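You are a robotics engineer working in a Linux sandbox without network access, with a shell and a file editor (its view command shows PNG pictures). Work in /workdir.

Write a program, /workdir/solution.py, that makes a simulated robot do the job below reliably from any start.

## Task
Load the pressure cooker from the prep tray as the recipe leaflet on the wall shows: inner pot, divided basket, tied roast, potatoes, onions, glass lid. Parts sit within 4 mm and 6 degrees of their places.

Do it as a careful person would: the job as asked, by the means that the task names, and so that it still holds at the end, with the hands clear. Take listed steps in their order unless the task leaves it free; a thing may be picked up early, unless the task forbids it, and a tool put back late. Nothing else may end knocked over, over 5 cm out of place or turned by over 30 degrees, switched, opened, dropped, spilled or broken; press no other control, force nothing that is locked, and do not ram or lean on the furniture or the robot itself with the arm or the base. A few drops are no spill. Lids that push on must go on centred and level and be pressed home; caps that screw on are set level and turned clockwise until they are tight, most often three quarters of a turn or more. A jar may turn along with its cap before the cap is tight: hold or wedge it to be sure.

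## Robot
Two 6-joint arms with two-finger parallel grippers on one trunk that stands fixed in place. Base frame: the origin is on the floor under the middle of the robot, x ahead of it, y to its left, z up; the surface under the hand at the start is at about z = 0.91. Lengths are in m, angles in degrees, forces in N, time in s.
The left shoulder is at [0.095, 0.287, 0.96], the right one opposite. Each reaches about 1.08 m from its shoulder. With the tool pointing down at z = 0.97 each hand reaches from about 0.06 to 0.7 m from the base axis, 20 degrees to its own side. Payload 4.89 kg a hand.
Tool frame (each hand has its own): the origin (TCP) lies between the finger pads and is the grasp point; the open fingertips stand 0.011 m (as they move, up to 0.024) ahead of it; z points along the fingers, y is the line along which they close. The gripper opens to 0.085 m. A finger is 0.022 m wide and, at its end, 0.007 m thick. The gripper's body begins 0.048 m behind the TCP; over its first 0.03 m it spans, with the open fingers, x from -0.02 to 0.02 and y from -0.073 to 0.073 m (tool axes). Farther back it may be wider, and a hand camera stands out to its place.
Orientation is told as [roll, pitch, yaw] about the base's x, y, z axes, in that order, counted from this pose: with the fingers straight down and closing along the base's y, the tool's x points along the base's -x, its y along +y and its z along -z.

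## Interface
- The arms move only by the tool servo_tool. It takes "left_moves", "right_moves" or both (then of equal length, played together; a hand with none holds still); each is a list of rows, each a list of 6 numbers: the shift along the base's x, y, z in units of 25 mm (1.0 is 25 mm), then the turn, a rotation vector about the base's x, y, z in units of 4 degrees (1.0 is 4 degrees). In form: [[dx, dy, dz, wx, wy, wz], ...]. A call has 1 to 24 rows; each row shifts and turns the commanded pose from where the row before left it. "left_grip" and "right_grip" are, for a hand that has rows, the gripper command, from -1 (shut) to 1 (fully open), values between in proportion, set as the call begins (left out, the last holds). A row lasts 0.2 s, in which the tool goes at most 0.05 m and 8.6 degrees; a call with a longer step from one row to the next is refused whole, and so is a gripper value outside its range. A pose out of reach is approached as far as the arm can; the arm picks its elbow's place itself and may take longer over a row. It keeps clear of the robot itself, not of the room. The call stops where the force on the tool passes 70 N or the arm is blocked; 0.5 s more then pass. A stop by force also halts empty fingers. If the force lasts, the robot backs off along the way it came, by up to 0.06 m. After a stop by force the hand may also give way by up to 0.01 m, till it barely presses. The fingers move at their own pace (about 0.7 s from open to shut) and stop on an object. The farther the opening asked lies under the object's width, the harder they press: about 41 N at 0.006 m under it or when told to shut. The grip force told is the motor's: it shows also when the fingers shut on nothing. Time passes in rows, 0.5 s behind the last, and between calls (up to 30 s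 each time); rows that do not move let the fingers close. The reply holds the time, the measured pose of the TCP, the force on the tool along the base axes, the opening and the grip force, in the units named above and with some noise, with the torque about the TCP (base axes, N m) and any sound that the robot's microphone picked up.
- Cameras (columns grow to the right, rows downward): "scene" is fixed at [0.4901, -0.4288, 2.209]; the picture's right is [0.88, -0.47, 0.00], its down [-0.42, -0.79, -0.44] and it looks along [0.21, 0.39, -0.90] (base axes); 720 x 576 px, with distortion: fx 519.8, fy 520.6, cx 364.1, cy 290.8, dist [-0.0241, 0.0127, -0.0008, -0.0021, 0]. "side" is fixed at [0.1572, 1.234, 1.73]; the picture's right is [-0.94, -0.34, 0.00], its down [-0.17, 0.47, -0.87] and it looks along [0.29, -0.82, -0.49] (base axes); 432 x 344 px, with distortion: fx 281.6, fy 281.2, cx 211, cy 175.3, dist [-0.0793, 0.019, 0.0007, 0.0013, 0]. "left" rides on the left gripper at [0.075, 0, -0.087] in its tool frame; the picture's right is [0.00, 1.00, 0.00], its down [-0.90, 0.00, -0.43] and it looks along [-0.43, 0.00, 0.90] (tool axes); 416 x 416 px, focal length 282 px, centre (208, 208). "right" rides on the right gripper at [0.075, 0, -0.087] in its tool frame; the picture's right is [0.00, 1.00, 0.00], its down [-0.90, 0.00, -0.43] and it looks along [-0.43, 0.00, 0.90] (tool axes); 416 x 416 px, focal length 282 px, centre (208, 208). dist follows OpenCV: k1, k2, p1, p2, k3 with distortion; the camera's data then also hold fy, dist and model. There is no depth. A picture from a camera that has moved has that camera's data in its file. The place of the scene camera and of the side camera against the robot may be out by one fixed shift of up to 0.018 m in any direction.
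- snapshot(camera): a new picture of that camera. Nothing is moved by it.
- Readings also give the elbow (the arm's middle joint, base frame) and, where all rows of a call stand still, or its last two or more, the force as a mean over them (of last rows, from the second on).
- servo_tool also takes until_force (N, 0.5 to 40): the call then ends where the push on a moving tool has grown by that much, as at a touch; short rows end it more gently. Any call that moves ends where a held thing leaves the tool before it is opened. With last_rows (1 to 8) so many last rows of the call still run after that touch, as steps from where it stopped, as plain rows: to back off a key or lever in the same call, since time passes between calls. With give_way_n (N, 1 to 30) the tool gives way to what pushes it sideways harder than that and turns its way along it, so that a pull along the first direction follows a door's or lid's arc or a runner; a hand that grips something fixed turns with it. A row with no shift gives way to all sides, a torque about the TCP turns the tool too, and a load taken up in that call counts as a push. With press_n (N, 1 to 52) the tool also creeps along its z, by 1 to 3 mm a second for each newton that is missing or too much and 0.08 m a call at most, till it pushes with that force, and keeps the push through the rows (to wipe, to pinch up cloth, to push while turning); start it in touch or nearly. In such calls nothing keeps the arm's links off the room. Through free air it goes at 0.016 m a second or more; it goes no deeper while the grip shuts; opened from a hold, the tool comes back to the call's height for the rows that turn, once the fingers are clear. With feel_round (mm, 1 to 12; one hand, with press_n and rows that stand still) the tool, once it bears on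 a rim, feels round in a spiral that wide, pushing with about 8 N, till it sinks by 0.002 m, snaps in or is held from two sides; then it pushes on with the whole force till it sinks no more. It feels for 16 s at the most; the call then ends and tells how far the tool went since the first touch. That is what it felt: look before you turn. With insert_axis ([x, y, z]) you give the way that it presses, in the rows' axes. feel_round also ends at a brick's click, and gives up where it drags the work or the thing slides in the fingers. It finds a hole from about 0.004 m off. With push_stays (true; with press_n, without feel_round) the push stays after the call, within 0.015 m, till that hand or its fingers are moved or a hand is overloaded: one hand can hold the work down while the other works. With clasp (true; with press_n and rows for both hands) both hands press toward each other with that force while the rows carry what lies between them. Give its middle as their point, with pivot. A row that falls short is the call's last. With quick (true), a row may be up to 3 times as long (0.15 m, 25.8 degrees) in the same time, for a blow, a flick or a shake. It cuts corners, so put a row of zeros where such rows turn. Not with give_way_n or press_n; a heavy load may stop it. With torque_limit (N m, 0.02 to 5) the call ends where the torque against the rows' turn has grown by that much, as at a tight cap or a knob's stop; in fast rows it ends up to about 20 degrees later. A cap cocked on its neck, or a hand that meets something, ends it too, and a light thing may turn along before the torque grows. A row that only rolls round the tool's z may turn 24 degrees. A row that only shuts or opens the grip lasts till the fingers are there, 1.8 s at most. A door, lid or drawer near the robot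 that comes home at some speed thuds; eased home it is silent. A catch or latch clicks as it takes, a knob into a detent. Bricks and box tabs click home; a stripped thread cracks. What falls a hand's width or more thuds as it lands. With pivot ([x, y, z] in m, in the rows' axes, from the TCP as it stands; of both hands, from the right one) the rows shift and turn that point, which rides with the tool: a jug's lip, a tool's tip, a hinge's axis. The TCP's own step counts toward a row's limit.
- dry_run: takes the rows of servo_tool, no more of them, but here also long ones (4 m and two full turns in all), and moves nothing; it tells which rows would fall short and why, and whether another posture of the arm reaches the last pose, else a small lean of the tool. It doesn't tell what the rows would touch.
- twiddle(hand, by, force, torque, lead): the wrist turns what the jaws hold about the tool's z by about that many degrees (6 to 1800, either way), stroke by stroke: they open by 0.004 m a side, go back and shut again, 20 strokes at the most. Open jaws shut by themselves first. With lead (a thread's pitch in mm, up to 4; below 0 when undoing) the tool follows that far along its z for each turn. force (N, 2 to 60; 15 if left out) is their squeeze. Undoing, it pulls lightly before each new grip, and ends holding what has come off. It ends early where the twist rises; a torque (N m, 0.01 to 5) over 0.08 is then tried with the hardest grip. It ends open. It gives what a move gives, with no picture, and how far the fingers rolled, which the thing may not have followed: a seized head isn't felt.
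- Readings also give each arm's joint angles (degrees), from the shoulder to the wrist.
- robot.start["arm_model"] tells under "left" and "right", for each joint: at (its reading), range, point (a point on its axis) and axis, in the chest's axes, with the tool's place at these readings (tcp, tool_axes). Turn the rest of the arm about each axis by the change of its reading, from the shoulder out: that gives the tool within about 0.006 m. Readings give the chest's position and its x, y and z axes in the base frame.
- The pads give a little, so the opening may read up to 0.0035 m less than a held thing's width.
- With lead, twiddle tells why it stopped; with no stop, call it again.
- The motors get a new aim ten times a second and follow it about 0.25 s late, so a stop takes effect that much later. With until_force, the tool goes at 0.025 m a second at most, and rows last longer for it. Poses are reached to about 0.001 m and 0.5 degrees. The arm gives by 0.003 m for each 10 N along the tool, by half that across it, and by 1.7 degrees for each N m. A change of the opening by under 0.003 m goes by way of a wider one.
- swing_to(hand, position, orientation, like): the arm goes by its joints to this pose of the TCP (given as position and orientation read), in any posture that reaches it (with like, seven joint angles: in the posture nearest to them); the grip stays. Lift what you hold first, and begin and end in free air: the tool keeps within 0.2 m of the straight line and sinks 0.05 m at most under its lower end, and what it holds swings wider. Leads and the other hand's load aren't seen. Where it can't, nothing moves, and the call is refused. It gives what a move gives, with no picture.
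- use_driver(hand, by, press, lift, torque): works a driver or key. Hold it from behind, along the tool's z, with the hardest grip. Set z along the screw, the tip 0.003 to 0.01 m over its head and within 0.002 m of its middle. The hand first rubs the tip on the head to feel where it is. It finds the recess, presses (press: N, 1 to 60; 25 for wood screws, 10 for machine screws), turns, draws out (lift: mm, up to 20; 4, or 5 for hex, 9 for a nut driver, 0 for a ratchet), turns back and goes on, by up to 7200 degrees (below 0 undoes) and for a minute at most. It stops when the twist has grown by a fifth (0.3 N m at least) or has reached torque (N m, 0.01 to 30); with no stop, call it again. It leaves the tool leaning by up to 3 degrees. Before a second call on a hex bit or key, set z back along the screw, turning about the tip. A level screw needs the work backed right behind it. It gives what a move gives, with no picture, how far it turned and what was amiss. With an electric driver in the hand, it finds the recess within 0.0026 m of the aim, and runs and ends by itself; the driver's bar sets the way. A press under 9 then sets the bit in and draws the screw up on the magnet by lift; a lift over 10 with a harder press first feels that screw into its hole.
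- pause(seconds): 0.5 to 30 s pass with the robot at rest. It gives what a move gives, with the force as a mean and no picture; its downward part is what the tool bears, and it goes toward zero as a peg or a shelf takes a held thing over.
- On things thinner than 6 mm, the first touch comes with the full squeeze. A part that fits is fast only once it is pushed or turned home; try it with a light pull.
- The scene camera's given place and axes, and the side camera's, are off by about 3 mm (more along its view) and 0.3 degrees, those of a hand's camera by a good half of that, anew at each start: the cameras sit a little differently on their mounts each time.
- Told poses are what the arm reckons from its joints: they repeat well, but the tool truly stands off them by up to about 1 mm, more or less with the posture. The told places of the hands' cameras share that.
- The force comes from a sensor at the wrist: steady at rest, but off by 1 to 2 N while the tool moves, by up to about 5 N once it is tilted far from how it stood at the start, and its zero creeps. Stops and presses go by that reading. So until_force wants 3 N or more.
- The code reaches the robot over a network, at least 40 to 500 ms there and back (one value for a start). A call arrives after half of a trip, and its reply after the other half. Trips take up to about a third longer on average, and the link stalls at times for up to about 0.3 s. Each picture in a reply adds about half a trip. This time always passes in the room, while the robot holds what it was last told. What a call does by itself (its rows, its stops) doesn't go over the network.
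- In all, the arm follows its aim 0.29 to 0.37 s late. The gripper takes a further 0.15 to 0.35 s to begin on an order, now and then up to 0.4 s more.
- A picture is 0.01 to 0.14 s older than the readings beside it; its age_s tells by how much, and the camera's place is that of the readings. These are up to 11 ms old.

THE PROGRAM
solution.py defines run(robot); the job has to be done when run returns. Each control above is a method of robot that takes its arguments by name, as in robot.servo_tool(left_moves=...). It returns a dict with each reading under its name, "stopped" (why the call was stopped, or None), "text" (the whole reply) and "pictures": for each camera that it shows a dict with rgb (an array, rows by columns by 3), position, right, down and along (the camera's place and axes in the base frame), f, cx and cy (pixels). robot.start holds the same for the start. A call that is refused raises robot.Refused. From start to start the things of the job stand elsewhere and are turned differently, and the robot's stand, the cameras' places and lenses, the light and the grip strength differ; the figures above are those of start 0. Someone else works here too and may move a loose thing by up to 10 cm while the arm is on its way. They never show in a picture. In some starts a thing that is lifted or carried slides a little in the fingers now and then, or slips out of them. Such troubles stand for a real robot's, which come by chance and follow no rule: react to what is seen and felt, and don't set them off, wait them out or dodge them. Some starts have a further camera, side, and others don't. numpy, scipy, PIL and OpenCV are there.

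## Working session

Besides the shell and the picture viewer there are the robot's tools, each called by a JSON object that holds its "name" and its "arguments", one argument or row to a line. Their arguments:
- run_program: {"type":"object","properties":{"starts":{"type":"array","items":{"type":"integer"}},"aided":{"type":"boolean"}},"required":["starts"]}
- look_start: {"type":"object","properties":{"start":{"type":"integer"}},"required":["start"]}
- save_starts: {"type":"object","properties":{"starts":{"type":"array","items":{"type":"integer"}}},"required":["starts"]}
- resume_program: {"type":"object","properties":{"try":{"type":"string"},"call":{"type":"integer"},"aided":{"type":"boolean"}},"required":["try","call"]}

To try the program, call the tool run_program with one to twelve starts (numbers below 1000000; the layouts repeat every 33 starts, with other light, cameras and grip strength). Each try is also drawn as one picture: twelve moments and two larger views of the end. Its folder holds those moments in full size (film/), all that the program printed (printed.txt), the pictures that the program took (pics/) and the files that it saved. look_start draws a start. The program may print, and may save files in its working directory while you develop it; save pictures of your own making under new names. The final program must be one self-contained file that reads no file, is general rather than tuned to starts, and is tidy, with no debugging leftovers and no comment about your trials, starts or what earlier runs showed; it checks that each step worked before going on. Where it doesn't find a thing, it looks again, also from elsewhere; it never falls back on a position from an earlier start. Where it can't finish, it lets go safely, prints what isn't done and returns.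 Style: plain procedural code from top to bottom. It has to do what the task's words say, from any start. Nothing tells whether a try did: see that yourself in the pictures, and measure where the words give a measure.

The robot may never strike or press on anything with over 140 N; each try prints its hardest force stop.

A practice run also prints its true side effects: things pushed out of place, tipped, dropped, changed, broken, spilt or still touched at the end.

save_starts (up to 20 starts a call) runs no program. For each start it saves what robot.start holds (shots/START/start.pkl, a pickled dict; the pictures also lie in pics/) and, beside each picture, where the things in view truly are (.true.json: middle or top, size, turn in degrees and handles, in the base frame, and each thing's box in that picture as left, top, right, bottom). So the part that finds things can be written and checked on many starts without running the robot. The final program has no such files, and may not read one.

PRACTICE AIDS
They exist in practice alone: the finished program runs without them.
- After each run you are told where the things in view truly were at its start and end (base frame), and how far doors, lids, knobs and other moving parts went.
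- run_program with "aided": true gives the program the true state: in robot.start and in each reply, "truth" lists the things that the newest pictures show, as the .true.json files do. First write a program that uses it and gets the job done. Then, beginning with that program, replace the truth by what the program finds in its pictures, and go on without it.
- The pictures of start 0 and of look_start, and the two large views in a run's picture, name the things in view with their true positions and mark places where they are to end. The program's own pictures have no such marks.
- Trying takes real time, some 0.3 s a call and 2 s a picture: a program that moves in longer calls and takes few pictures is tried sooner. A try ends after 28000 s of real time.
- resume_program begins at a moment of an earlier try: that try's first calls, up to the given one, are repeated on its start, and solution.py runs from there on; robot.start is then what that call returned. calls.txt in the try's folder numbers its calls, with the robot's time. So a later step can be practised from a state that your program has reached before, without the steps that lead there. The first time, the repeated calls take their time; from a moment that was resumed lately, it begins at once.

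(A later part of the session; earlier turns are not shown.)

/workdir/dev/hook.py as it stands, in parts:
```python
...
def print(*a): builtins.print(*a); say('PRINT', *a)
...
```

```bash
cd /workdir; sed -n 620,1171p dev/sol.py
```

```text
def lift(job, height):
    """Ease the held thing off its support and raise the TCP to height."""
    job.lifted = True
    shift(job, job.hand, 0.03 * UP, step=0.01)
    check_hold(job)
    move(job, job.hand, at(job.hold.tcp, height), step=0.025)
    check_hold(job)


def release(job, width, height=CLEAR):
    set_grip(job, job.hand, width)
    job.hold = None
    here = pose(job, job.hand)[0]
    move(job, job.hand, at(here, min(here[2] + 0.04, height)), step=0.01)
    move(job, job.hand, at(here, height), step=0.025)


def let_go(job):
    """After a mishap: put back what is still held, open the fingers no more than is needed and raise the hand."""
    hand, hold, on_support = job.hand, job.hold, not job.lifted
    if hold and job.lifted and holding(job):
        try:
            travel(job, hand, hold.tcp + 0.07 * UP, hold.turn, height=1.37, step=0.025)
            lower(job, hand, hold.tcp)
            on_support, job.lifted = True, not holding(job) or gap(hold.tcp, job.cooker) < 0.1
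        except Mishap as mishap:
            print(f'While putting the {hold.thing.name} back: {mishap}')
    width = job.now[hand + '_gripper_width'] + 0.012 * (job.now[hand + '_grip_force'] > 5)
    if hold and (on_support or hold.thing is POT):
        width = max(width, hold.thing.opening)
    release(job, min(OPEN, width), max(CLEAR, height_of(job)))


def reachable(job, poses):
    """Whether the hand can pass through these poses."""
    poses = [pose(job, job.hand)] + poses
    return 'every row is in reach' in job.robot.dry_run(**{job.hand + '_moves': rows_between(poses).tolist()})['text']


# ---------------------------------------------------------------- the steps

def find_cooker(job):
    fit = find(job, COOKER)
    yaws = np.arange(-45, 45, 0.25)
    turns = Rotation.from_rotvec(np.outer(yaws + 90, UP), degrees=True)
    job.cooker = fit.place
    job.yaw = yaws[match(HANDLES, [fit.view], np.tile(fit.place, (len(yaws), 1)), turns, 1.3).argmax()]


def cooker_found(job):
    return job.cooker is not None


def note_miss(job, name, miss, turned=0.0):
    """Keep, for the report at the end, how far a thing stays off its place."""
    job.flaws.pop(name, None)
    if miss > 0.004 or abs(turned) > 6:
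        job.flaws[name] = f'{miss * 1000:.0f} mm and {abs(turned):.0f} degrees off'


def pot_grip(fit, azimuth):
    """Where the fingertips go, and the hand's turn, for the pot's wall on the side that faces away from azimuth."""
    turn = rpy(-11.5, 0, 90 + azimuth)
    return fit.place - 0.051 * UP - 0.11 * heading(azimuth) - turn.apply([0, 0.005, 0]), turn


def put_pot(job):
    """Take the pot by a flat of its near wall and lower it until the outer finger meets the cooker's ring."""
    fit = find(job, POT)
    for middle in range(0, -60, -FACET):
        point, turn = pot_grip(fit, middle)
        if reachable(job, [(point + turn.apply(back * UP), turn) for back in (0.15, 0.024)]):
            break
    for azimuth in (middle, middle - FACET / 3, middle - 2 * FACET / 3):
        if job.hold:
            release(job, POT.opening, 1.13)
        hold = grasp(job, POT, fit, *pot_grip(fit, azimuth), 0.024)
        if job.now['left_gripper_width'] < 0.0107:
            break
    tcp, turn = pose(job, 'left')
    swung = refine(HELD_POT, [photo(job, 'left')], at(tcp + 0.109 * heading(azimuth), POT.rest), fit.turn,
                   line(azimuth + 90), span=5)
    hold.offset[0] = turn.inv().apply(swung.place - tcp)[0]
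    lift(job, 1.315)
    turn = rpy(-11.5, 0, 90 + job.yaw - FACET / 2)
    move(job, 'left', np.array([min(tcp[0], job.cooker[0] - 0.11), job.cooker[1], 1.315]), turn, step=0.025)
    check_hold(job)
    bottom = hold.offset + hold.twist.apply([0.0, 0.0, -0.165])
    if move(job, 'left', job.cooker + 0.025 * UP, turn, bottom, step=0.02, guard=12) > 0.003:
        raise Mishap('the pot hangs too low to pass over the cooker')
    if lower(job, 'left', job.cooker - 0.08 * UP, turn, bottom, step=0.005) > 0.005:
        raise Mishap('the pot catches on the cooker')
    move(job, 'left', job.cooker - 0.15 * UP, turn, bottom, step=0.003, guard=5)
    shift(job, 'left', 0.002 * UP)
    for width in np.arange(0.0135, 0.036, 0.0035):
        set_grip(job, 'left', width)
    release(job, 0.04)


def pot_placed(job, slack=0.0015):
    """Whether the pot is in the cooker; if it is off the middle, it is first slid there by its rim."""
    azimuth = job.yaw - FACET / 2
    for tries_left in range(3, -1, -1):
        view = look_at_cooker(job)
        fit = refine(POT.model, [view], at(job.cooker, POT_RIM), rpy(0, 0, 0), SHIFTS, span=4)
        if match(POT.model[:1], [view], fit.place, fit.turn)[0] < 0.76:
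            return False
        job.pot = fit.place
        if gap(job.pot, job.cooker) < slack or not tries_left:
            break
        tcp = at(job.pot - 0.1118 * heading(azimuth), 1.178)
        slide(job, tcp, rpy(0, 0, 90 + azimuth), (0.03, 0), job.pot, job.cooker)
    note_miss(job, POT.name, gap(job.pot, job.cooker))
    return True


def slide(job, tcp, turn, widths, place, goal, spin=0.0):
    """Pinch a thing that stands in the cooker, ease its weight, and shift its middle from place to goal with a spin.

    The widths are the fingers' as they come and go, and the one that they are to shut to.
    """
    offset = turn.inv().apply(at(place, tcp[2]) - tcp)
    travel(job, 'left', at(tcp, 1.2), turn)
    set_grip(job, 'left', widths[0])
    if lower(job, 'left', tcp, step=0.005, guard=6) < 0.003:
        set_grip(job, 'left', widths[1])
        for point, turned in ((place, turn), (goal, rpy(0, 0, spin) * turn)):
            move(job, 'left', at(point, max(tcp[2] + 0.0017, height_of(job))), turned, offset, step=0.002)
        move(job, 'left', at(goal, max(tcp[2], height_of(job) - 0.0017)), offset=offset)
    release(job, widths[0])


def put_basket(job):
    """Take the basket by its near grip and stand it in the pot with the grips front and back."""
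    fit = find(job, BASKET)
    yaw = axis_yaw(fit.yaw)
    side = 1 if yaw < 0 else -1
    hold = grasp(job, BASKET, fit, spot(fit.place, yaw, -0.09, 0, 1.02), rpy(0, 0, yaw + 90 * side), 0.024)
    lift(job, 1.335)
    turn, middle = rpy(0, 0, job.yaw + 90 * side), (job.cooker + job.pot) / 2
    move(job, 'left', spot(middle, job.yaw, -0.33, 0, 1.335), turn, step=0.025)
    check_hold(job)
    if move(job, 'left', at(middle, 1.2), turn, hold.offset, step=0.02, guard=12) > 0.003:
        raise Mishap('the basket hangs too low to pass over the cooker')
    if lower(job, 'left', at(middle, 1.075), turn, hold.offset, step=0.005) > 0.01:
        raise Mishap('the basket catches on the pot')
    turn = rpy(0, 3, 0) * turn
    lower(job, 'left', spot(middle, job.yaw, -0.001, 0, 1.05), turn, hold.offset, step=0.005)
    lower(job, 'left', spot(middle, job.yaw, -0.001, 0, BASKET_FOOT), turn, hold.offset, step=0.003, guard=5)
    shift(job, 'left', 0.002 * UP)
    release(job, 0.015)


def see_basket(job, view):
    fit = refine(LOADED_BASKET, [view], job.basket.place, job.basket.turn, SHIFTS_AND_SPIN, span=4)
    if match(LOADED_BASKET[1:], [view], fit.place, fit.turn)[0] > 0.48:
        job.basket = fit
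    return fit is job.basket


def basket_placed(job, slack=0.0017):
    """Whether the basket stands in the pot; if it is off its place, it is first slid there by its far grip's ends."""
    pot_placed(job, slack)
    middle = at((job.cooker + job.pot) / 2, BASKET_FOOT)
    job.basket = SimpleNamespace(place=middle, turn=rpy(0, 0, job.yaw))
    for tries_left in range(3, -1, -1):
        if not see_basket(job, peek(job)):
            return False
        place, yaw = job.basket.place, job.basket.yaw
        if gap(place, middle) < slack and abs(job.yaw - yaw) < 1200 * slack or not tries_left:
            break
        tips = in_basket(job, 0.085 - max(0, (place - middle) @ heading(yaw)), 0, 1.118)
        turn = rpy(0, min(-10, least_pitch(tips + 0.01 * heading(yaw), yaw, -0.022 * UP)), yaw)
        slide(job, tips + turn.apply(0.022 * UP), turn, (0.048, 0), place, middle, job.yaw - yaw)
    note_miss(job, BASKET.name, gap(place, job.cooker), job.yaw - yaw)
    return True


def in_basket(job, along, across, height):
    return spot(job.basket.place, job.basket.yaw, along, across, height)


def enter_guides(job, side):
    """Ease the held divider's ends into their guides, a little aside if one catches; give the place it is to go to."""
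    force, torque, along = job.now['left_force'][2], job.now['left_torque'][1], -0.0008
    for across in (0.0344, 0.0329, 0.0314, 0.0359, 0.0374):
        for height in np.arange(1.084, 1.056, -0.003):
            move(job, 'left', in_basket(job, along, side * across, height), offset=job.hold.offset)
            if job.now['left_force'][2] > force + 2.6:
                break
        else:
            return in_basket(job, along, side * 0.035, DIVIDER_FOOT)
        along += 0.0007 * np.sign(job.now['left_torque'][1] - torque)
        shift(job, 'left', 0.008 * UP)
    raise Mishap('the divider misses its guides')


def put_divider(job, side):
    """Take a divider by its tab and let it down into the basket's guides."""
    fit = find(job, DIVIDER)
    slot = in_basket(job, 0, side * 0.035, DIVIDER_FOOT)
    pitch = max(-9, least_pitch(at(slot, 1.155), 0))
    hold = grasp(job, DIVIDER, fit, fit.place + 0.082 * UP, rpy(0, pitch, axis_yaw(fit.yaw)), 0.001)
    lift(job, 1.29)
    move(job, 'left', at(slot, 1.2), rpy(0, pitch, job.basket.yaw), hold.offset, step=0.03)
    check_hold(job)
    move(job, 'left', at(slot, 1.1), offset=hold.offset, step=0.015)
    if lower(job, 'left', enter_guides(job, side) - 0.002 * UP, offset=hold.offset) > 0.03:
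        raise Mishap('the divider sticks in its guides')
    shift(job, 'left', 0.001 * UP)
    release(job, 0.02)


def see_divider(job, side):
    """The fit of a divider in its guides, with the end (far 1, near -1, else 0) that is perched on the basket's rim."""
    view = peek(job)
    see_basket(job, view)
    for end, rise, slack in ((0, 0.0, 0.004), (1, 0.023, 0.009), (-1, 0.023, 0.009)):
        turn = job.basket.turn * rpy(0, -18 * end, 0)
        place = in_basket(job, 0, side * 0.035, DIVIDER_FOOT + rise + 0.041) - turn.apply(0.041 * UP)
        fit = refine(DIVIDER.model, [view], place, turn, SHIFTS, span=2)
        if fit.score > DIVIDER.good and gap(fit.place, place) < slack:
            fit.end = end
            return fit
    return None


def divider_placed(job, side):
    """Whether the divider stands in its guides; if one end is perched, it is first tipped home by its tab."""
    for tries_left in range(3, -1, -1):
        fit, yaw = see_divider(job, side), job.basket.yaw
        if fit is None or not fit.end or not tries_left:
            return fit is not None and not fit.end
        tab = fit.place + fit.turn.apply(0.084 * UP)
        travel(job, 'left', at(tab, 1.2), rpy(0, -6 - 5 * fit.end, yaw))
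        set_grip(job, 'left', DIVIDER.opening)
        lower(job, 'left', tab)
        set_grip(job, 'left', 0)
        eased = spot(tab, yaw, -0.005 * fit.end, -0.001 * side, tab[2] + 0.004)
        move(job, 'left', eased, rpy(0, -6 + 5 * fit.end, yaw), step=0.002)
        release(job, DIVIDER.opening)


def see_held_roast(job):
    """The fit of the roast between the fingers, where it may have slid along or down, and dipped."""
    view = photo(job, 'left')
    twists = np.array([np.r_[view.turn.apply(by), view.turn.apply(about)] for by, about in
                       (([0.002, 0, 0], TCP), ([0, 0, 0.002], TCP), (TCP, [0, 1.5, 0]))])
    place, turn = view.tcp + view.turn.apply(job.hold.offset), view.turn * job.hold.twist
    fit = refine(ROAST.model, [view], place, turn, twists, span=3)
    fit.view, fit.along = view, view.turn.inv().apply(fit.place - view.tcp)[0]
    return fit


def marbling(fit, along=0.0, roll=0.0):
    """The pattern on the roast's back as a unit vector, supposing that it is shifted and rolled from its fit."""
    points = fit.place + (ROAST_BACK + [along, 0, 0]) @ (fit.turn * rpy(roll, 0, 0)).as_matrix().T
    redness = sample(fit.view.tones[..., 1], project(fit.view, points))
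    redness -= cv2.GaussianBlur(redness, (0, 0), 5)
    return unit((redness - redness.mean(1, keepdims=True)).ravel())


def roast_roll(before, after):
    """How far the roast has rolled about its length between two fits."""
    pattern, trials = marbling(before), itertools.product(np.arange(-4, 5) / 1000, np.arange(-15, 15, 0.25))
    return max(trials, key=lambda trial: marbling(after, *trial) @ pattern)[1]


def put_roast(job):
    """Take the roast by its middle, lower it between the dividers' tabs and let it slide home between their plates."""
    if gap(job.basket.place, job.cooker) > 0.0028:
        basket_placed(job)
    fit = find(job, ROAST)
    if job.relay is None:
        relay = np.maximum(fit.place, [0, -0.16, 0])
        job.relay = relay + max(0, gap(relay, SHOULDERS['left']) - 0.78) * unit(SHOULDERS['left'] - relay)
    hold = grasp(job, ROAST, fit, fit.place, rpy(0, 0, axis_yaw(fit.yaw)), 0.01)
    taken = see_held_roast(job)
    lift(job, 1.235)
    turn = rpy(0, 0, job.basket.yaw)
    move(job, 'left', in_basket(job, 0, 0, 1.22), turn, hold.offset, step=0.025)
    check_hold(job)
    move(job, 'left', in_basket(job, 0, 0, 1.15), turn, hold.offset, step=0.015)
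    fit = see_held_roast(job)
    if abs(roast_roll(taken, fit)) > 1.6 and job.tries_left > 3:
        raise Mishap('the roast has rolled in the fingers and would not land square')
    slid = fit.along - 0.0017 if fit.score > 0.2 and abs(fit.along - 0.0017) > 0.0022 else 0.0
    if lower(job, 'left', in_basket(job, -0.0005 - slid, 0, 1.1175), turn) > 0.006:
        raise Mishap('the roast does not pass between the dividers')
    release(job, 0.064)


def roast_placed(job):
    """Whether the roast lies between the dividers; if it is off its place, it is first slid there by its shoulders."""
    for along in (0.042, -0.036, None):
        view = peek(job)
        see_basket(job, view)
        place, yaw = in_basket(job, 0, 0, ROAST_AXIS), job.basket.yaw
        fit = distinct(refine(LOADED_ROAST, [view], place + ahead * heading(yaw), job.basket.turn, SHIFTS_AND_SPIN)
                       for ahead in np.arange(-0.016, 0.017, 0.004))[0]
        if fit.score < 0.6:
            return False
        ahead, aside, _ = job.basket.turn.inv().apply(fit.place - place)
        if abs(ahead) < 0.003 and abs(aside) < 0.0018 and abs(fit.yaw - yaw) < 3 or along is None:
            break
        pitch = least_pitch(in_basket(job, along, 0, 1.065), yaw, -0.02 * UP)
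        tips, turn = in_basket(job, along, 0, 1.063 - 0.0002 * pitch), rpy(0, pitch, yaw)
        pinch, back = (0.034, 0.7 * ahead) if abs(ahead) >= 0.003 else (0.036, 0.0)
        slide(job, tips + turn.apply(0.02 * UP), turn, (0.05, pinch), tips, tips - back * heading(yaw))
    note_miss(job, ROAST.name, gap(fit.place, place), fit.yaw - yaw)
    return True


def free_yaw(fit):
    """The yaw at which the fingers come down on the plainest ground beside a vegetable, clear of its neighbours."""
    others = [other.place for thing in (POTATO, ONION) for other in search(thing, [fit.view], fit.place, (0.09, 0.09))
              if other.score > 0.8 * thing.good and gap(other.place, fit.place) > 0.03]
    edges = np.linalg.norm(edge_field(fit.view, 'any', 2.0), axis=2)

    def cost(yaw):
        prints = np.array([spot(fit.place, yaw, along, side * across, fit.place[2])
                           for along in (-0.012, 0, 0.012) for across in (0.032, 0.04, 0.048) for side in (1, -1)])
        room = min([0.04] + [gap(point, other) for point in prints for other in others])
        return sample(edges, project(fit.view, prints)).mean() - 100 * room + 0.002 * abs(yaw)

    return min(range(-75, 76, 15), key=cost)


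def fetch(job, thing, fit):
    """With the right hand, bring a vegetable to where the roast lay."""
    hold = grasp(job, thing, fit, fit.place, rpy(0, 0, free_yaw(fit)), 0.013)
    lift(job, 1.05)
    place = at(job.relay, thing.rest)
    move(job, 'right', at(place, 1.03), rpy(0, 0, 0), hold.offset, step=0.03)
    check_hold(job)
    move(job, 'right', place + 0.025 * UP, offset=hold.offset, step=0.015)
    lower(job, 'right', place + 0.001 * UP, offset=hold.offset, guard=4)
    release(job, thing.opening, 1.1)
    job.leads[thing.name][0], job.lifted = place, False


def vegetable_place(job, side, end):
    """The place in the far (end 1) or near (-1) half of a side's compartment."""
    return in_basket(job, 0.025 * end, 0.0638 * side, VEGETABLE_MIDDLE)


def vegetable_turn(job, side, end, alone):
    """The hand's roll, pitch and yaw that fit between the walls there, with or without a neighbour."""
    roll, pitch, skew = (9, -14, 15) if alone else (0, -13, 23)
    return -roll * end * side, pitch, job.basket.yaw + side * (90 - skew * end)


def put_vegetable(job, thing, side, end):
    """Lower a vegetable to its place, the far one first; the near one only as deep as the far one lets the fingers."""
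    fit = find(job, thing)
    if job.hand == 'right':
        fetch(job, thing, fit)
        fit = find(job, thing)
    if job.hand == 'right':
        raise Mishap(f'the {thing.name} is still out of reach')
    roll, pitch, yaw = vegetable_turn(job, side, end, end > 0)
    turn = rpy(roll, pitch, free_yaw(fit))
    hold = grasp(job, thing, fit, fit.place + turn.apply([0.004, 0, 0]), turn, 0.015)
    lift(job, CLEAR)
    place = vegetable_place(job, side, end) + (0.007 if end > 0 else 0.0175) * UP
    move(job, 'left', at(place, 1.205), rpy(roll, pitch, yaw), hold.offset, step=0.03)
    check_hold(job)
    move(job, 'left', at(place, 1.12), offset=hold.offset, step=0.015)
    if lower(job, 'left', place, offset=hold.offset, guard=5) > 0.025:
        raise Mishap(f'the {thing.name} does not pass into its compartment')
    release(job, 0.0495)


def see_vegetables(job, side):
    """The fits, best first, of what lies in a side's compartment, with the holes in its floor smoothed away."""
    view = peek(job, 0.035 * side)
    see_basket(job, view)
    view.tones, view.edges = cv2.medianBlur(view.tones, 5), {}
    fits = [refine(LOADED_VEGETABLE, [view], in_basket(job, along, 0.063 * side, VEGETABLE_MIDDLE), rpy(0, 0, 0),
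                   SHIFTS, span=4) for along in (0.027, 0.009, -0.009, -0.027)]
    return distinct(fit for fit in fits if fit.score > 0.58)


def vegetable_placed(job, thing, side, end, slack=0.002):
    """Whether the compartment holds what it should by now; what is off its place is first slid there by its top."""
    ends = (1,) if end > 0 else (1, -1)
    for tries_left in range(4, -1, -1):
        fits = see_vegetables(job, side)
        if len(fits) < len(ends):
            return False
        places = dict(zip(ends, sorted((fit.place for fit in fits[:len(ends)]), key=lambda place: -place[0])))
        miss, end = max((gap(places[end], vegetable_place(job, side, end)), end) for end in ends)
        if miss < slack or not tries_left:
            break
        turn = rpy(*vegetable_turn(job, side, end, len(ends) == 1))
        tcp = at(places[end], 1.042 if len(ends) == 1 else 1.043) + turn.apply([0.005, 0, 0.0215])
        slide(job, tcp, turn, (0.0455, 0.033), places[end], vegetable_place(job, side, end))
    note_miss(job, thing.name, miss)
    return True


def take_lid(job, fit):
    return grasp(job, LID, fit, fit.place + 0.035 * UP, rpy(0, -25, 25), 0.017)


def vent_spin(job, fit):
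    """The turn that brings the lid's vent to the cooker's right, where the lid's flats face the pot's."""
    spins = np.arange(-40, 40, 0.5)
    scores = match(VENT, [fit.view], [fit.place + 0.085 * heading(job.yaw - 91.7 - spin) for spin in spins], fit.turn)
    return spins[scores.argmax()] if scores.max() > 0.45 else 0


def press_down(job, rows):
    """Play rows with a light push downward; give the height of the TCP after them."""
    for first in range(0, len(rows), 24):
        servo(job, 'left', rows[first:first + 24], press_n=8, insert_axis=[0, 0, -1])
    return height_of(job)


def seat_lid(job, turn):
    """Feel the height of the pot's rim, then stir the held lid about on it, at several turns, until it sinks in."""
    offset, still = job.hold.offset, np.zeros((8, 6))
    aside = job.pot + 0.01 * turn.apply([0, 1, 0])
    move(job, 'left', at(aside, POT_RIM + 0.015), turn, offset, step=0.01)
    check_hold(job)
    lower(job, 'left', at(aside, POT_RIM - 0.005), turn, offset, step=0.003, guard=5)
    on_rim = height_of(job)
    stir = rows_between([(0.0028 * sway * heading(30 * n), rpy(0, 0, 2 * sway * np.sin(0.4 * n)))
                         for n, sway in enumerate(np.sin(np.linspace(0, np.pi, 49)))])
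    for spin in FACET * np.array([0, 0.25, -0.25, 0.5, 0]):
        move(job, 'left', at(pose(job, 'left')[0], on_rim + 0.005), step=0.004)
        turned = rpy(0, 0, spin) * turn
        move(job, 'left', at(job.pot - turned.apply(offset), on_rim + 0.003), turned, step=0.004)
        job.lid_sunk = any(press_down(job, rows) < on_rim - 0.0057 for rows in (still, stir))
        if job.lid_sunk:
            break
    release(job, LID.opening, 1.3)


def put_lid(job):
    """Centre the load and put right what has rolled, then take the lid by its knob and seat it in the pot's mouth."""
    if job.lid_sunk is None:
        basket_placed(job, 0.0014)
        for thing, side in ((POTATO, -1), (ONION, 1)):
            vegetable_placed(job, thing, side, -1, 0.0025)
        job.lid_sunk = False
    fit = find(job, LID)
    spin = vent_spin(job, fit)
    hold = take_lid(job, fit)
    lift(job, hold.tcp[2] + 0.035)
    clear = np.array([min(hold.tcp[0], job.cooker[0] - 0.12), hold.tcp[1], hold.tcp[2] + 0.06])
    move(job, 'left', clear, step=0.02)
    move(job, 'left', at(clear, 1.25), step=0.025)
    check_hold(job)
    move(job, 'left', at(job.pot, 1.195), rpy(0, 0, spin) * hold.turn, hold.offset, step=0.025)
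    seat_lid(job, job.turns['left'])


def centring(job, lid):
    """The shift and spin of the seated lid that bring it, and the basket seen through it, into line with the cooker."""
    basket = refine(COVERED_BASKET, [lid.view], at(lid.place, BASKET_FOOT), rpy(0, 0, job.yaw), SHIFTS_AND_SPIN, span=3)
    if basket.score < 0.4 or gap(basket.place, lid.place) > 0.006:
        return at(job.cooker - lid.place, 0) - [0.0009, 0, 0], 0.0
    return at(job.cooker - (lid.place + 2 * basket.place) / 3, 0) - [0.0006, 0, 0], job.yaw - basket.yaw


def lid_placed(job):
    """Whether the lid is on the pot; it is first seated again if it has not sunk in, and centres the load."""
    for tries_left in range(4, -1, -1):
        view = look_at_cooker(job)
        start = at(job.pot, LID_FOOT if job.lid_sunk else POT_RIM - 0.001)
        knob = refine(LID.model[1:], [view], start, rpy(0, 0, 0), SHIFTS, span=8)
        if knob.score < 0.67:
            return False
        fit = refine(LID.model, [view], knob.place, knob.turn, SHIFTS)
        fit.view = view
        by, spin = centring(job, fit)
        if job.lid_sunk and np.linalg.norm(by) < 0.0012 and abs(spin) < 1.2 or not tries_left:
            break
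        hold = take_lid(job, fit)
        if job.lid_sunk:
            tcp, turn = pose(job, 'left')
            for slack in (1, 0):
                move(job, 'left', tcp + turn.apply(hold.offset) + by + slack * min(0.0015, gap(by, TCP)) * unit(by),
                     rpy(0, 0, spin + slack * np.clip(spin, -1, 1)) * turn, hold.offset, step=0.001)
            release(job, LID.opening, 1.3)
        else:
            shift(job, 'left', 0.015 * UP, step=0.005)
            seat_lid(job, rpy(0, 0, vent_spin(job, fit)) * hold.turn)
    note_miss(job, LID.name, np.linalg.norm(fit.place - at(job.cooker, LID_FOOT)), spin)
    return True


STEPS = [
    ('find the cooker', COOKER, find_cooker, cooker_found, ()),
    ('inner pot', POT, put_pot, pot_placed, ()),
    ('basket', BASKET, put_basket, basket_placed, ()),
    ('left divider', DIVIDER, put_divider, divider_placed, (1,)),
    ('right divider', DIVIDER, put_divider, divider_placed, (-1,)),
    ('roast', ROAST, put_roast, roast_placed, ()),
    ('first potato', POTATO, put_vegetable, vegetable_placed, (POTATO, -1, 1)),
    ('second potato', POTATO, put_vegetable, vegetable_placed, (POTATO, -1, -1)),
    ('first onion', ONION, put_vegetable, vegetable_placed, (ONION, 1, 1)),
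    ('second onion', ONION, put_vegetable, vegetable_placed, (ONION, 1, -1)),
    ('lid', LID, put_lid, lid_placed, ()),
]


def work_at(job, name, thing, put, placed, details):
    """Do a step until its check passes, letting go safely after each mishap.

    What was lifted is sought in the cooker, then on the counter, then in the cooker again at another angle.
    """
    job.lifted, job.glance, looked = False, 0, False
    for tries_left in range(8, -1, -1):
        job.tries_left = tries_left
        try:
            if not job.lifted:
                put(job, *details)
            if placed(job, *details):
                job.leads[thing.name] = job.leads[thing.name][1:]
                return True
            print(f'{name}: not seen in its place')
            job.lifted, looked = False, True
        except Missing:
            if job.glance or not looked:
                raise
            job.lifted, job.glance = True, 15
        except (Mishap, job.robot.Refused) as mishap:
            print(f'{name}: {mishap}')
            let_go(job)
    return False


def run(robot):
    job = SimpleNamespace(robot=robot, now=robot.start, hand='left', hold=None, surveys=0, leads={}, flaws={},
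                          cooker=None, relay=None, lid_sunk=None, mounts={},
                          turns={hand: rpy(0, 0, 0) for hand in SHOULDERS},
                          counter={hand: np.zeros(3) for hand in SHOULDERS})
    to_do = list(STEPS)
    try:
        survey(job)
        while to_do and work_at(job, *to_do[0]):
            to_do.pop(0)
        park(job, job.hand)
    except (Mishap, Missing, robot.Refused) as trouble:
        print(f'Stopping: {trouble}')
    for name, flaw in job.flaws.items():
        print(f'{name}: {flaw}')
    print('Not done: ' + ', '.join(step[0] for step in to_do) if to_do else 'The cooker is loaded.')
```

```bash
cd /workdir; head -42 runs/055_start718/calls.txt; ls runs/055_start718/pics runs/055_start718/film; echo; cat runs/055_start720/printed.txt; ls runs/055_start720/pics | head -100; cat dev/mont.py; cat dev/u.py; cat dev/x9.py
```

```text
1 5.6 s servo_tool
2 7.9 s servo_tool
3 13.5 s servo_tool
4 14.6 s servo_tool
5 14.8 s snapshot
6 18.3 s servo_tool
7 18.5 s snapshot
8 22.0 s servo_tool
9 22.2 s snapshot
10 26.1 s servo_tool
11 32.0 s servo_tool
12 34.5 s servo_tool
13 34.6 s snapshot
14 38.2 s servo_tool
15 38.3 s snapshot
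16 43.6 s servo_tool
17 67.6 s servo_tool
18 67.7 s snapshot
19 72.4 s servo_tool
20 72.5 s snapshot
21 73.1 s dry_run
22 78.0 s servo_tool
23 79.6 s servo_tool
24 79.8 s snapshot
25 81.3 s servo_tool
26 86.0 s servo_tool
27 87.8 s servo_tool
28 88.0 s snapshot
29 90.2 s servo_tool
30 94.5 s servo_tool
31 100.1 s servo_tool
32 109.5 s servo_tool
33 110.9 s servo_tool
34 115.3 s servo_tool
35 116.8 s servo_tool
36 118.0 s servo_tool
37 119.3 s servo_tool
38 124.2 s servo_tool
39 125.8 s servo_tool
40 126.0 s snapshot
41 130.4 s servo_tool
42 130.5 s snapshot
runs/055_start718/film:
00_0s.png
01_22s.png
02_38s.png
03_73s.png
04_94s.png
05_109s.png
06_132s.png
07_153s.png
08_191s.png
09_232s.png
10_259s.png
11_319s.png

runs/055_start718/pics:
000_left.json
000_left.png
000_right.json
000_right.png
000_scene.json
000_scene.png
000_side.json
000_side.png
007_left.json
007_left.png
009_left.json
009_left.png
012_left.json
012_left.png
017_right.json
017_right.png
020_right.json
020_right.png
025_left.json
025_left.png
027_left.json
027_left.png
033_left.json
033_left.png
038_left.json
038_left.png
055_left.json
055_left.png
057_left.json
057_left.png
061_left.json
061_left.png
064_left.json
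064_left.png
066_left.json
066_left.png
071_right.json
071_right.png
073_right.json
073_right.png
079_left.json
079_left.png
081_left.json
081_left.png
084_left.json
084_left.png
089_right.json
089_right.png
091_right.json
091_right.png
096_left.json
096_left.png
100_left.json
100_left.png
103_left.json
103_left.png
105_left.json
105_left.png
110_right.json
110_right.png
112_right.json
112_right.png
117_left.json
117_left.png
119_left.json
119_left.png
121_left.json
121_left.png
126_right.json
126_right.png
128_right.json
128_right.png

right divider: stopped in row 10 (left hand): the held thing left the tool; the commanded pose is now the measured one
right divider: not seen in its place
right divider: the divider is no longer where it was seen
right divider: the divider is no longer where it was seen
right divider: the divider is no longer where it was seen
right divider: the divider is no longer where it was seen
right divider: the divider is no longer where it was seen
right divider: the divider is no longer where it was seen
right divider: the divider is no longer where it was seen
Not done: right divider, roast, first potato, second potato, first onion, second onion, lid
000_left.json
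000_left.png
000_right.json
000_right.png
000_scene.json
000_scene.png
000_side.json
000_side.png
006_left.json
006_left.png
008_left.json
008_left.png
011_left.json
011_left.png
016_right.json
016_right.png
019_right.json
019_right.png
024_left.json
024_left.png
027_left.json
027_left.png
032_left.json
032_left.png
037_left.json
037_left.png
065_left.json
065_left.png
068_left.json
068_left.png
072_left.json
072_left.png
095_left.json
095_left.png
098_left.json
098_left.png
103_left.json
103_left.png
106_left.json
106_left.png
135_left.json
135_left.png
140_left.json
140_left.png
143_left.json
143_left.png
157_left.json
157_left.png
161_left.json
161_left.png
164_left.json
164_left.png
167_left.json
167_left.png
173_left.json
173_left.png
176_left.json
176_left.png
182_left.json
182_left.png
185_left.json
185_left.png
190_left.json
190_left.png
194_left.json
194_left.png
199_left.json
199_left.png
202_left.json
202_left.png
208_left.json
208_left.png
211_left.json
211_left.png
217_left.json
217_left.png
220_left.json
220_left.png
import sys,glob,json,numpy as np,cv2
d=sys.argv[1]; ids=sys.argv[2:]
ims=[]
for i in ids:
    f=glob.glob('/workdir/runs/%s/pics/%03d_*.png'%(d,int(i)))[0]
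    im=cv2.imread(f); cv2.putText(im,i,(5,20),0,0.7,(0,255,255),2); ims.append(im)
n=3 if len(ims)<=9 else 4
while len(ims)%n: ims.append(np.zeros_like(ims[0]))
cv2.imwrite('/workdir/view/a.png',np.vstack([np.hstack(ims[i:i+n]) for i in range(0,len(ims),n)]))
# offline views of unaided runs
import sys; sys.path.insert(0,'/workdir/dev')
from h2 import *
import json
def pic(f):
    j=json.load(open(f[:-4]+'.json')); p={k:np.array(j[k],float) for k in ('position','right','down','along')}
    p.update(f=j['f'],cx=j['cx'],cy=j['cy'],rgb=cv2.imread(f)[:,:,::-1].copy(),n=int(os.path.basename(f)[:3])); return p
def load(run):
    P=[pic(f) for f in sorted(glob.glob('/workdir/runs/%s/pics/*_left.png'%run))][1:]
    c='/tmp/mount_%s.pkl'%run
    if os.path.exists(c): m,ct=pickle.load(open(c,'rb'))
    else:
        vs=[make_view(p,*hand(p),.085,np.zeros(3),np.zeros(3)) for p in P[:3]]; m,ct=mount_error(vs),counter_tones(vs); pickle.dump((m,ct),open(c,'wb'))
    def view(p,w=.085):
        if isinstance(p,int): p=[q for q in P if q['n']==p][0]
        v=make_view(p,*hand(p),w,m,ct); v.rgb=p['rgb']; v.n=p['n']; return v
    return P,view
def cooker(P,view):
    v=view(P[3]); guess=v.eye+v.axes[2]*(v.eye[2]-1.152)/-v.axes[2][2]
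    f=search(COOKER,[v],guess,(.05,.05))[0]; f.view=v; return f


def run(robot):
    job = SimpleNamespace(robot=robot, now=robot.start, hand='left', hold=SimpleNamespace(offset=np.array([0, 0, -0.0829])),
                          mounts={'left': np.array(MOUNT)}, counter={'left': np.zeros(3)}, cooker=np.array([0.7658, 0.4102, 1.152]), yaw=-2.0, glance=0, flaws={})
    job.turns = {hand: rpy(*job.now[hand + '_orientation']) for hand in SHOULDERS}
    job.basket = SimpleNamespace(place=at(job.cooker, 1.0), turn=rpy(0, 0, -2), yaw=-2.0)
    def see(tag):
        t = robot.snapshot(camera='left')['truth']; t = t if isinstance(t, list) else t['things']; r = job.now
        out = [(x['centre'], x['yaw'], x['tilt']) for x in t if 'basket' in x['name'] and x['centre'][2] > 1]
        print(tag, r['left_position'], r['left_orientation'], r['left_force'], r['left_gripper_width'], out)
        return out[-1]
    global see_divider
    plain = see_divider
    def see_divider(*a):
        f = plain(*a); see('seen %s' % (f and (f.end, round(f.score, 2)),)); return f
    tcp = pose(job, 'left')[0]
    for by, yaw in (([0, 0, 0], -0.7), ([-0.003, 0.0, 0], -3.3)):
        move(job, 'left', tcp + by, rpy(0, 0, yaw), step=0.01)
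        lower(job, 'left', at(tcp + by, 1.095)); shift(job, 'left', 0.001 * UP)
        release(job, 0.02)
        print('placed', divider_placed(job, 1))
        c = see('end')[0]
        if yaw < -1: break
        travel(job, 'left', at(c, 1.2), rpy(0, 0, -2)); set_grip(job, 'left', 0.03); lower(job, 'left', at(c, 1.097)); set_grip(job, 'left', 0)
        move(job, 'left', at(c, 1.183), step=0.005); b = see('lifted'); tcp = at(c, 1.183) + [0, 0.0015, 0]
MOUNT = [0.0, -0.0022, -0.002]
```

View /workdir/runs/055_start718/film.png

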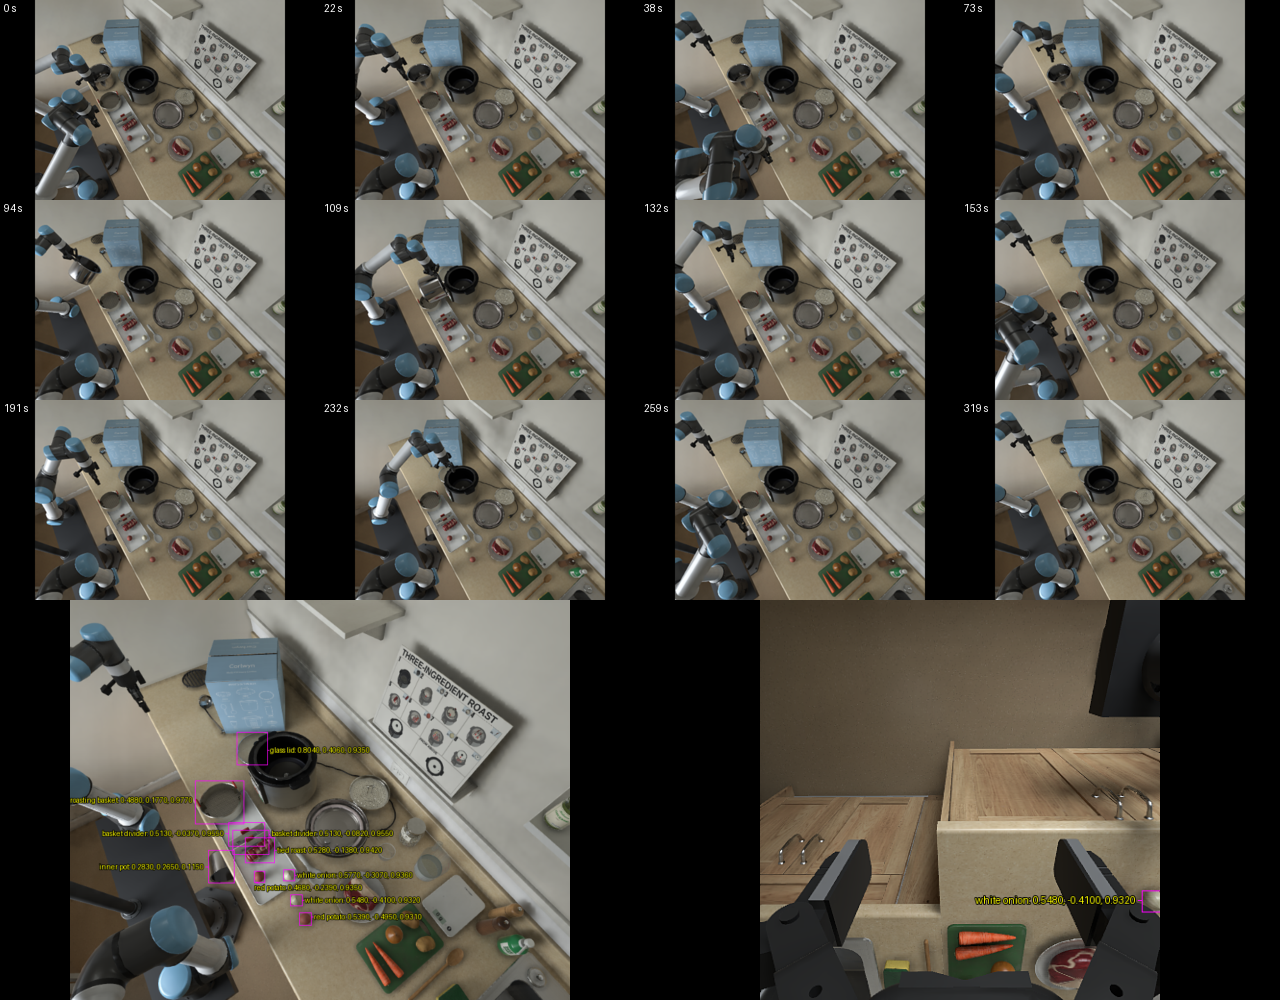

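View /workdir/runs/055_start720/film.png

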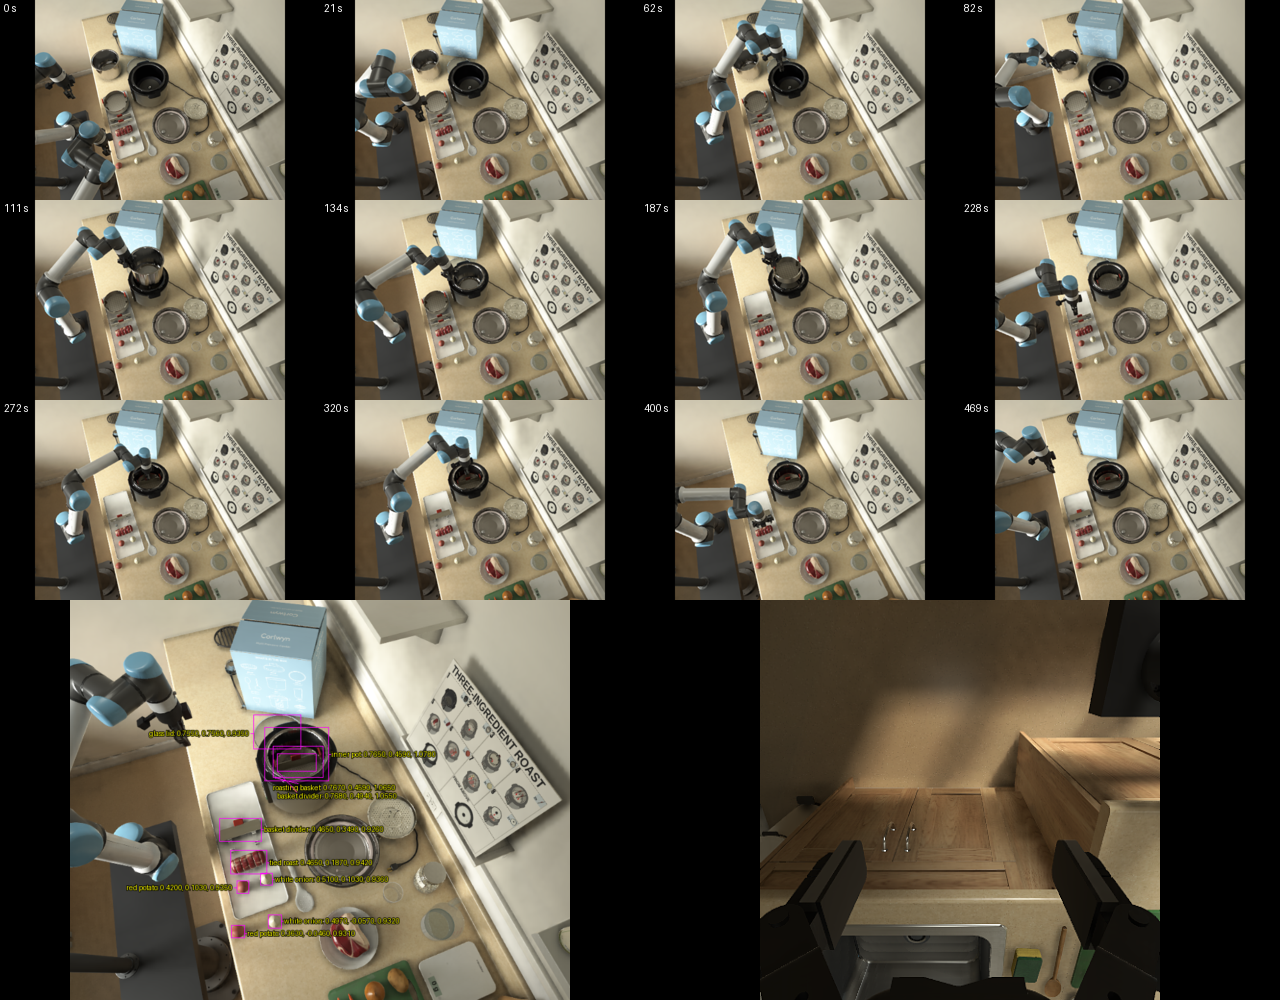

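```bash
cd /workdir; python3 - <<'E'
import cv2,numpy as np
a=cv2.imread('runs/055_start718/film/04_94s.png'); b=cv2.imread('runs/055_start718/film/05_109s.png'); print(a.shape)
c=cv2.imread('runs/055_start718/pics/033_left.png'); d=cv2.imread('runs/055_start718/pics/038_left.png')
top=np.hstack([cv2.resize(x[40:340,0:375],(640,512)) for x in (a,b)])
bot=np.hstack([cv2.resize(x,(640,640)) for x in (c,d)])
cv2.imwrite('view/a.png',np.vstack([top,bot]))
E
cp view/a.png view/b.png; python3 dev/mont.py 055_start720 95 98 103 140 143 157 161 164 167
```

```text
(400, 640, 3)
```

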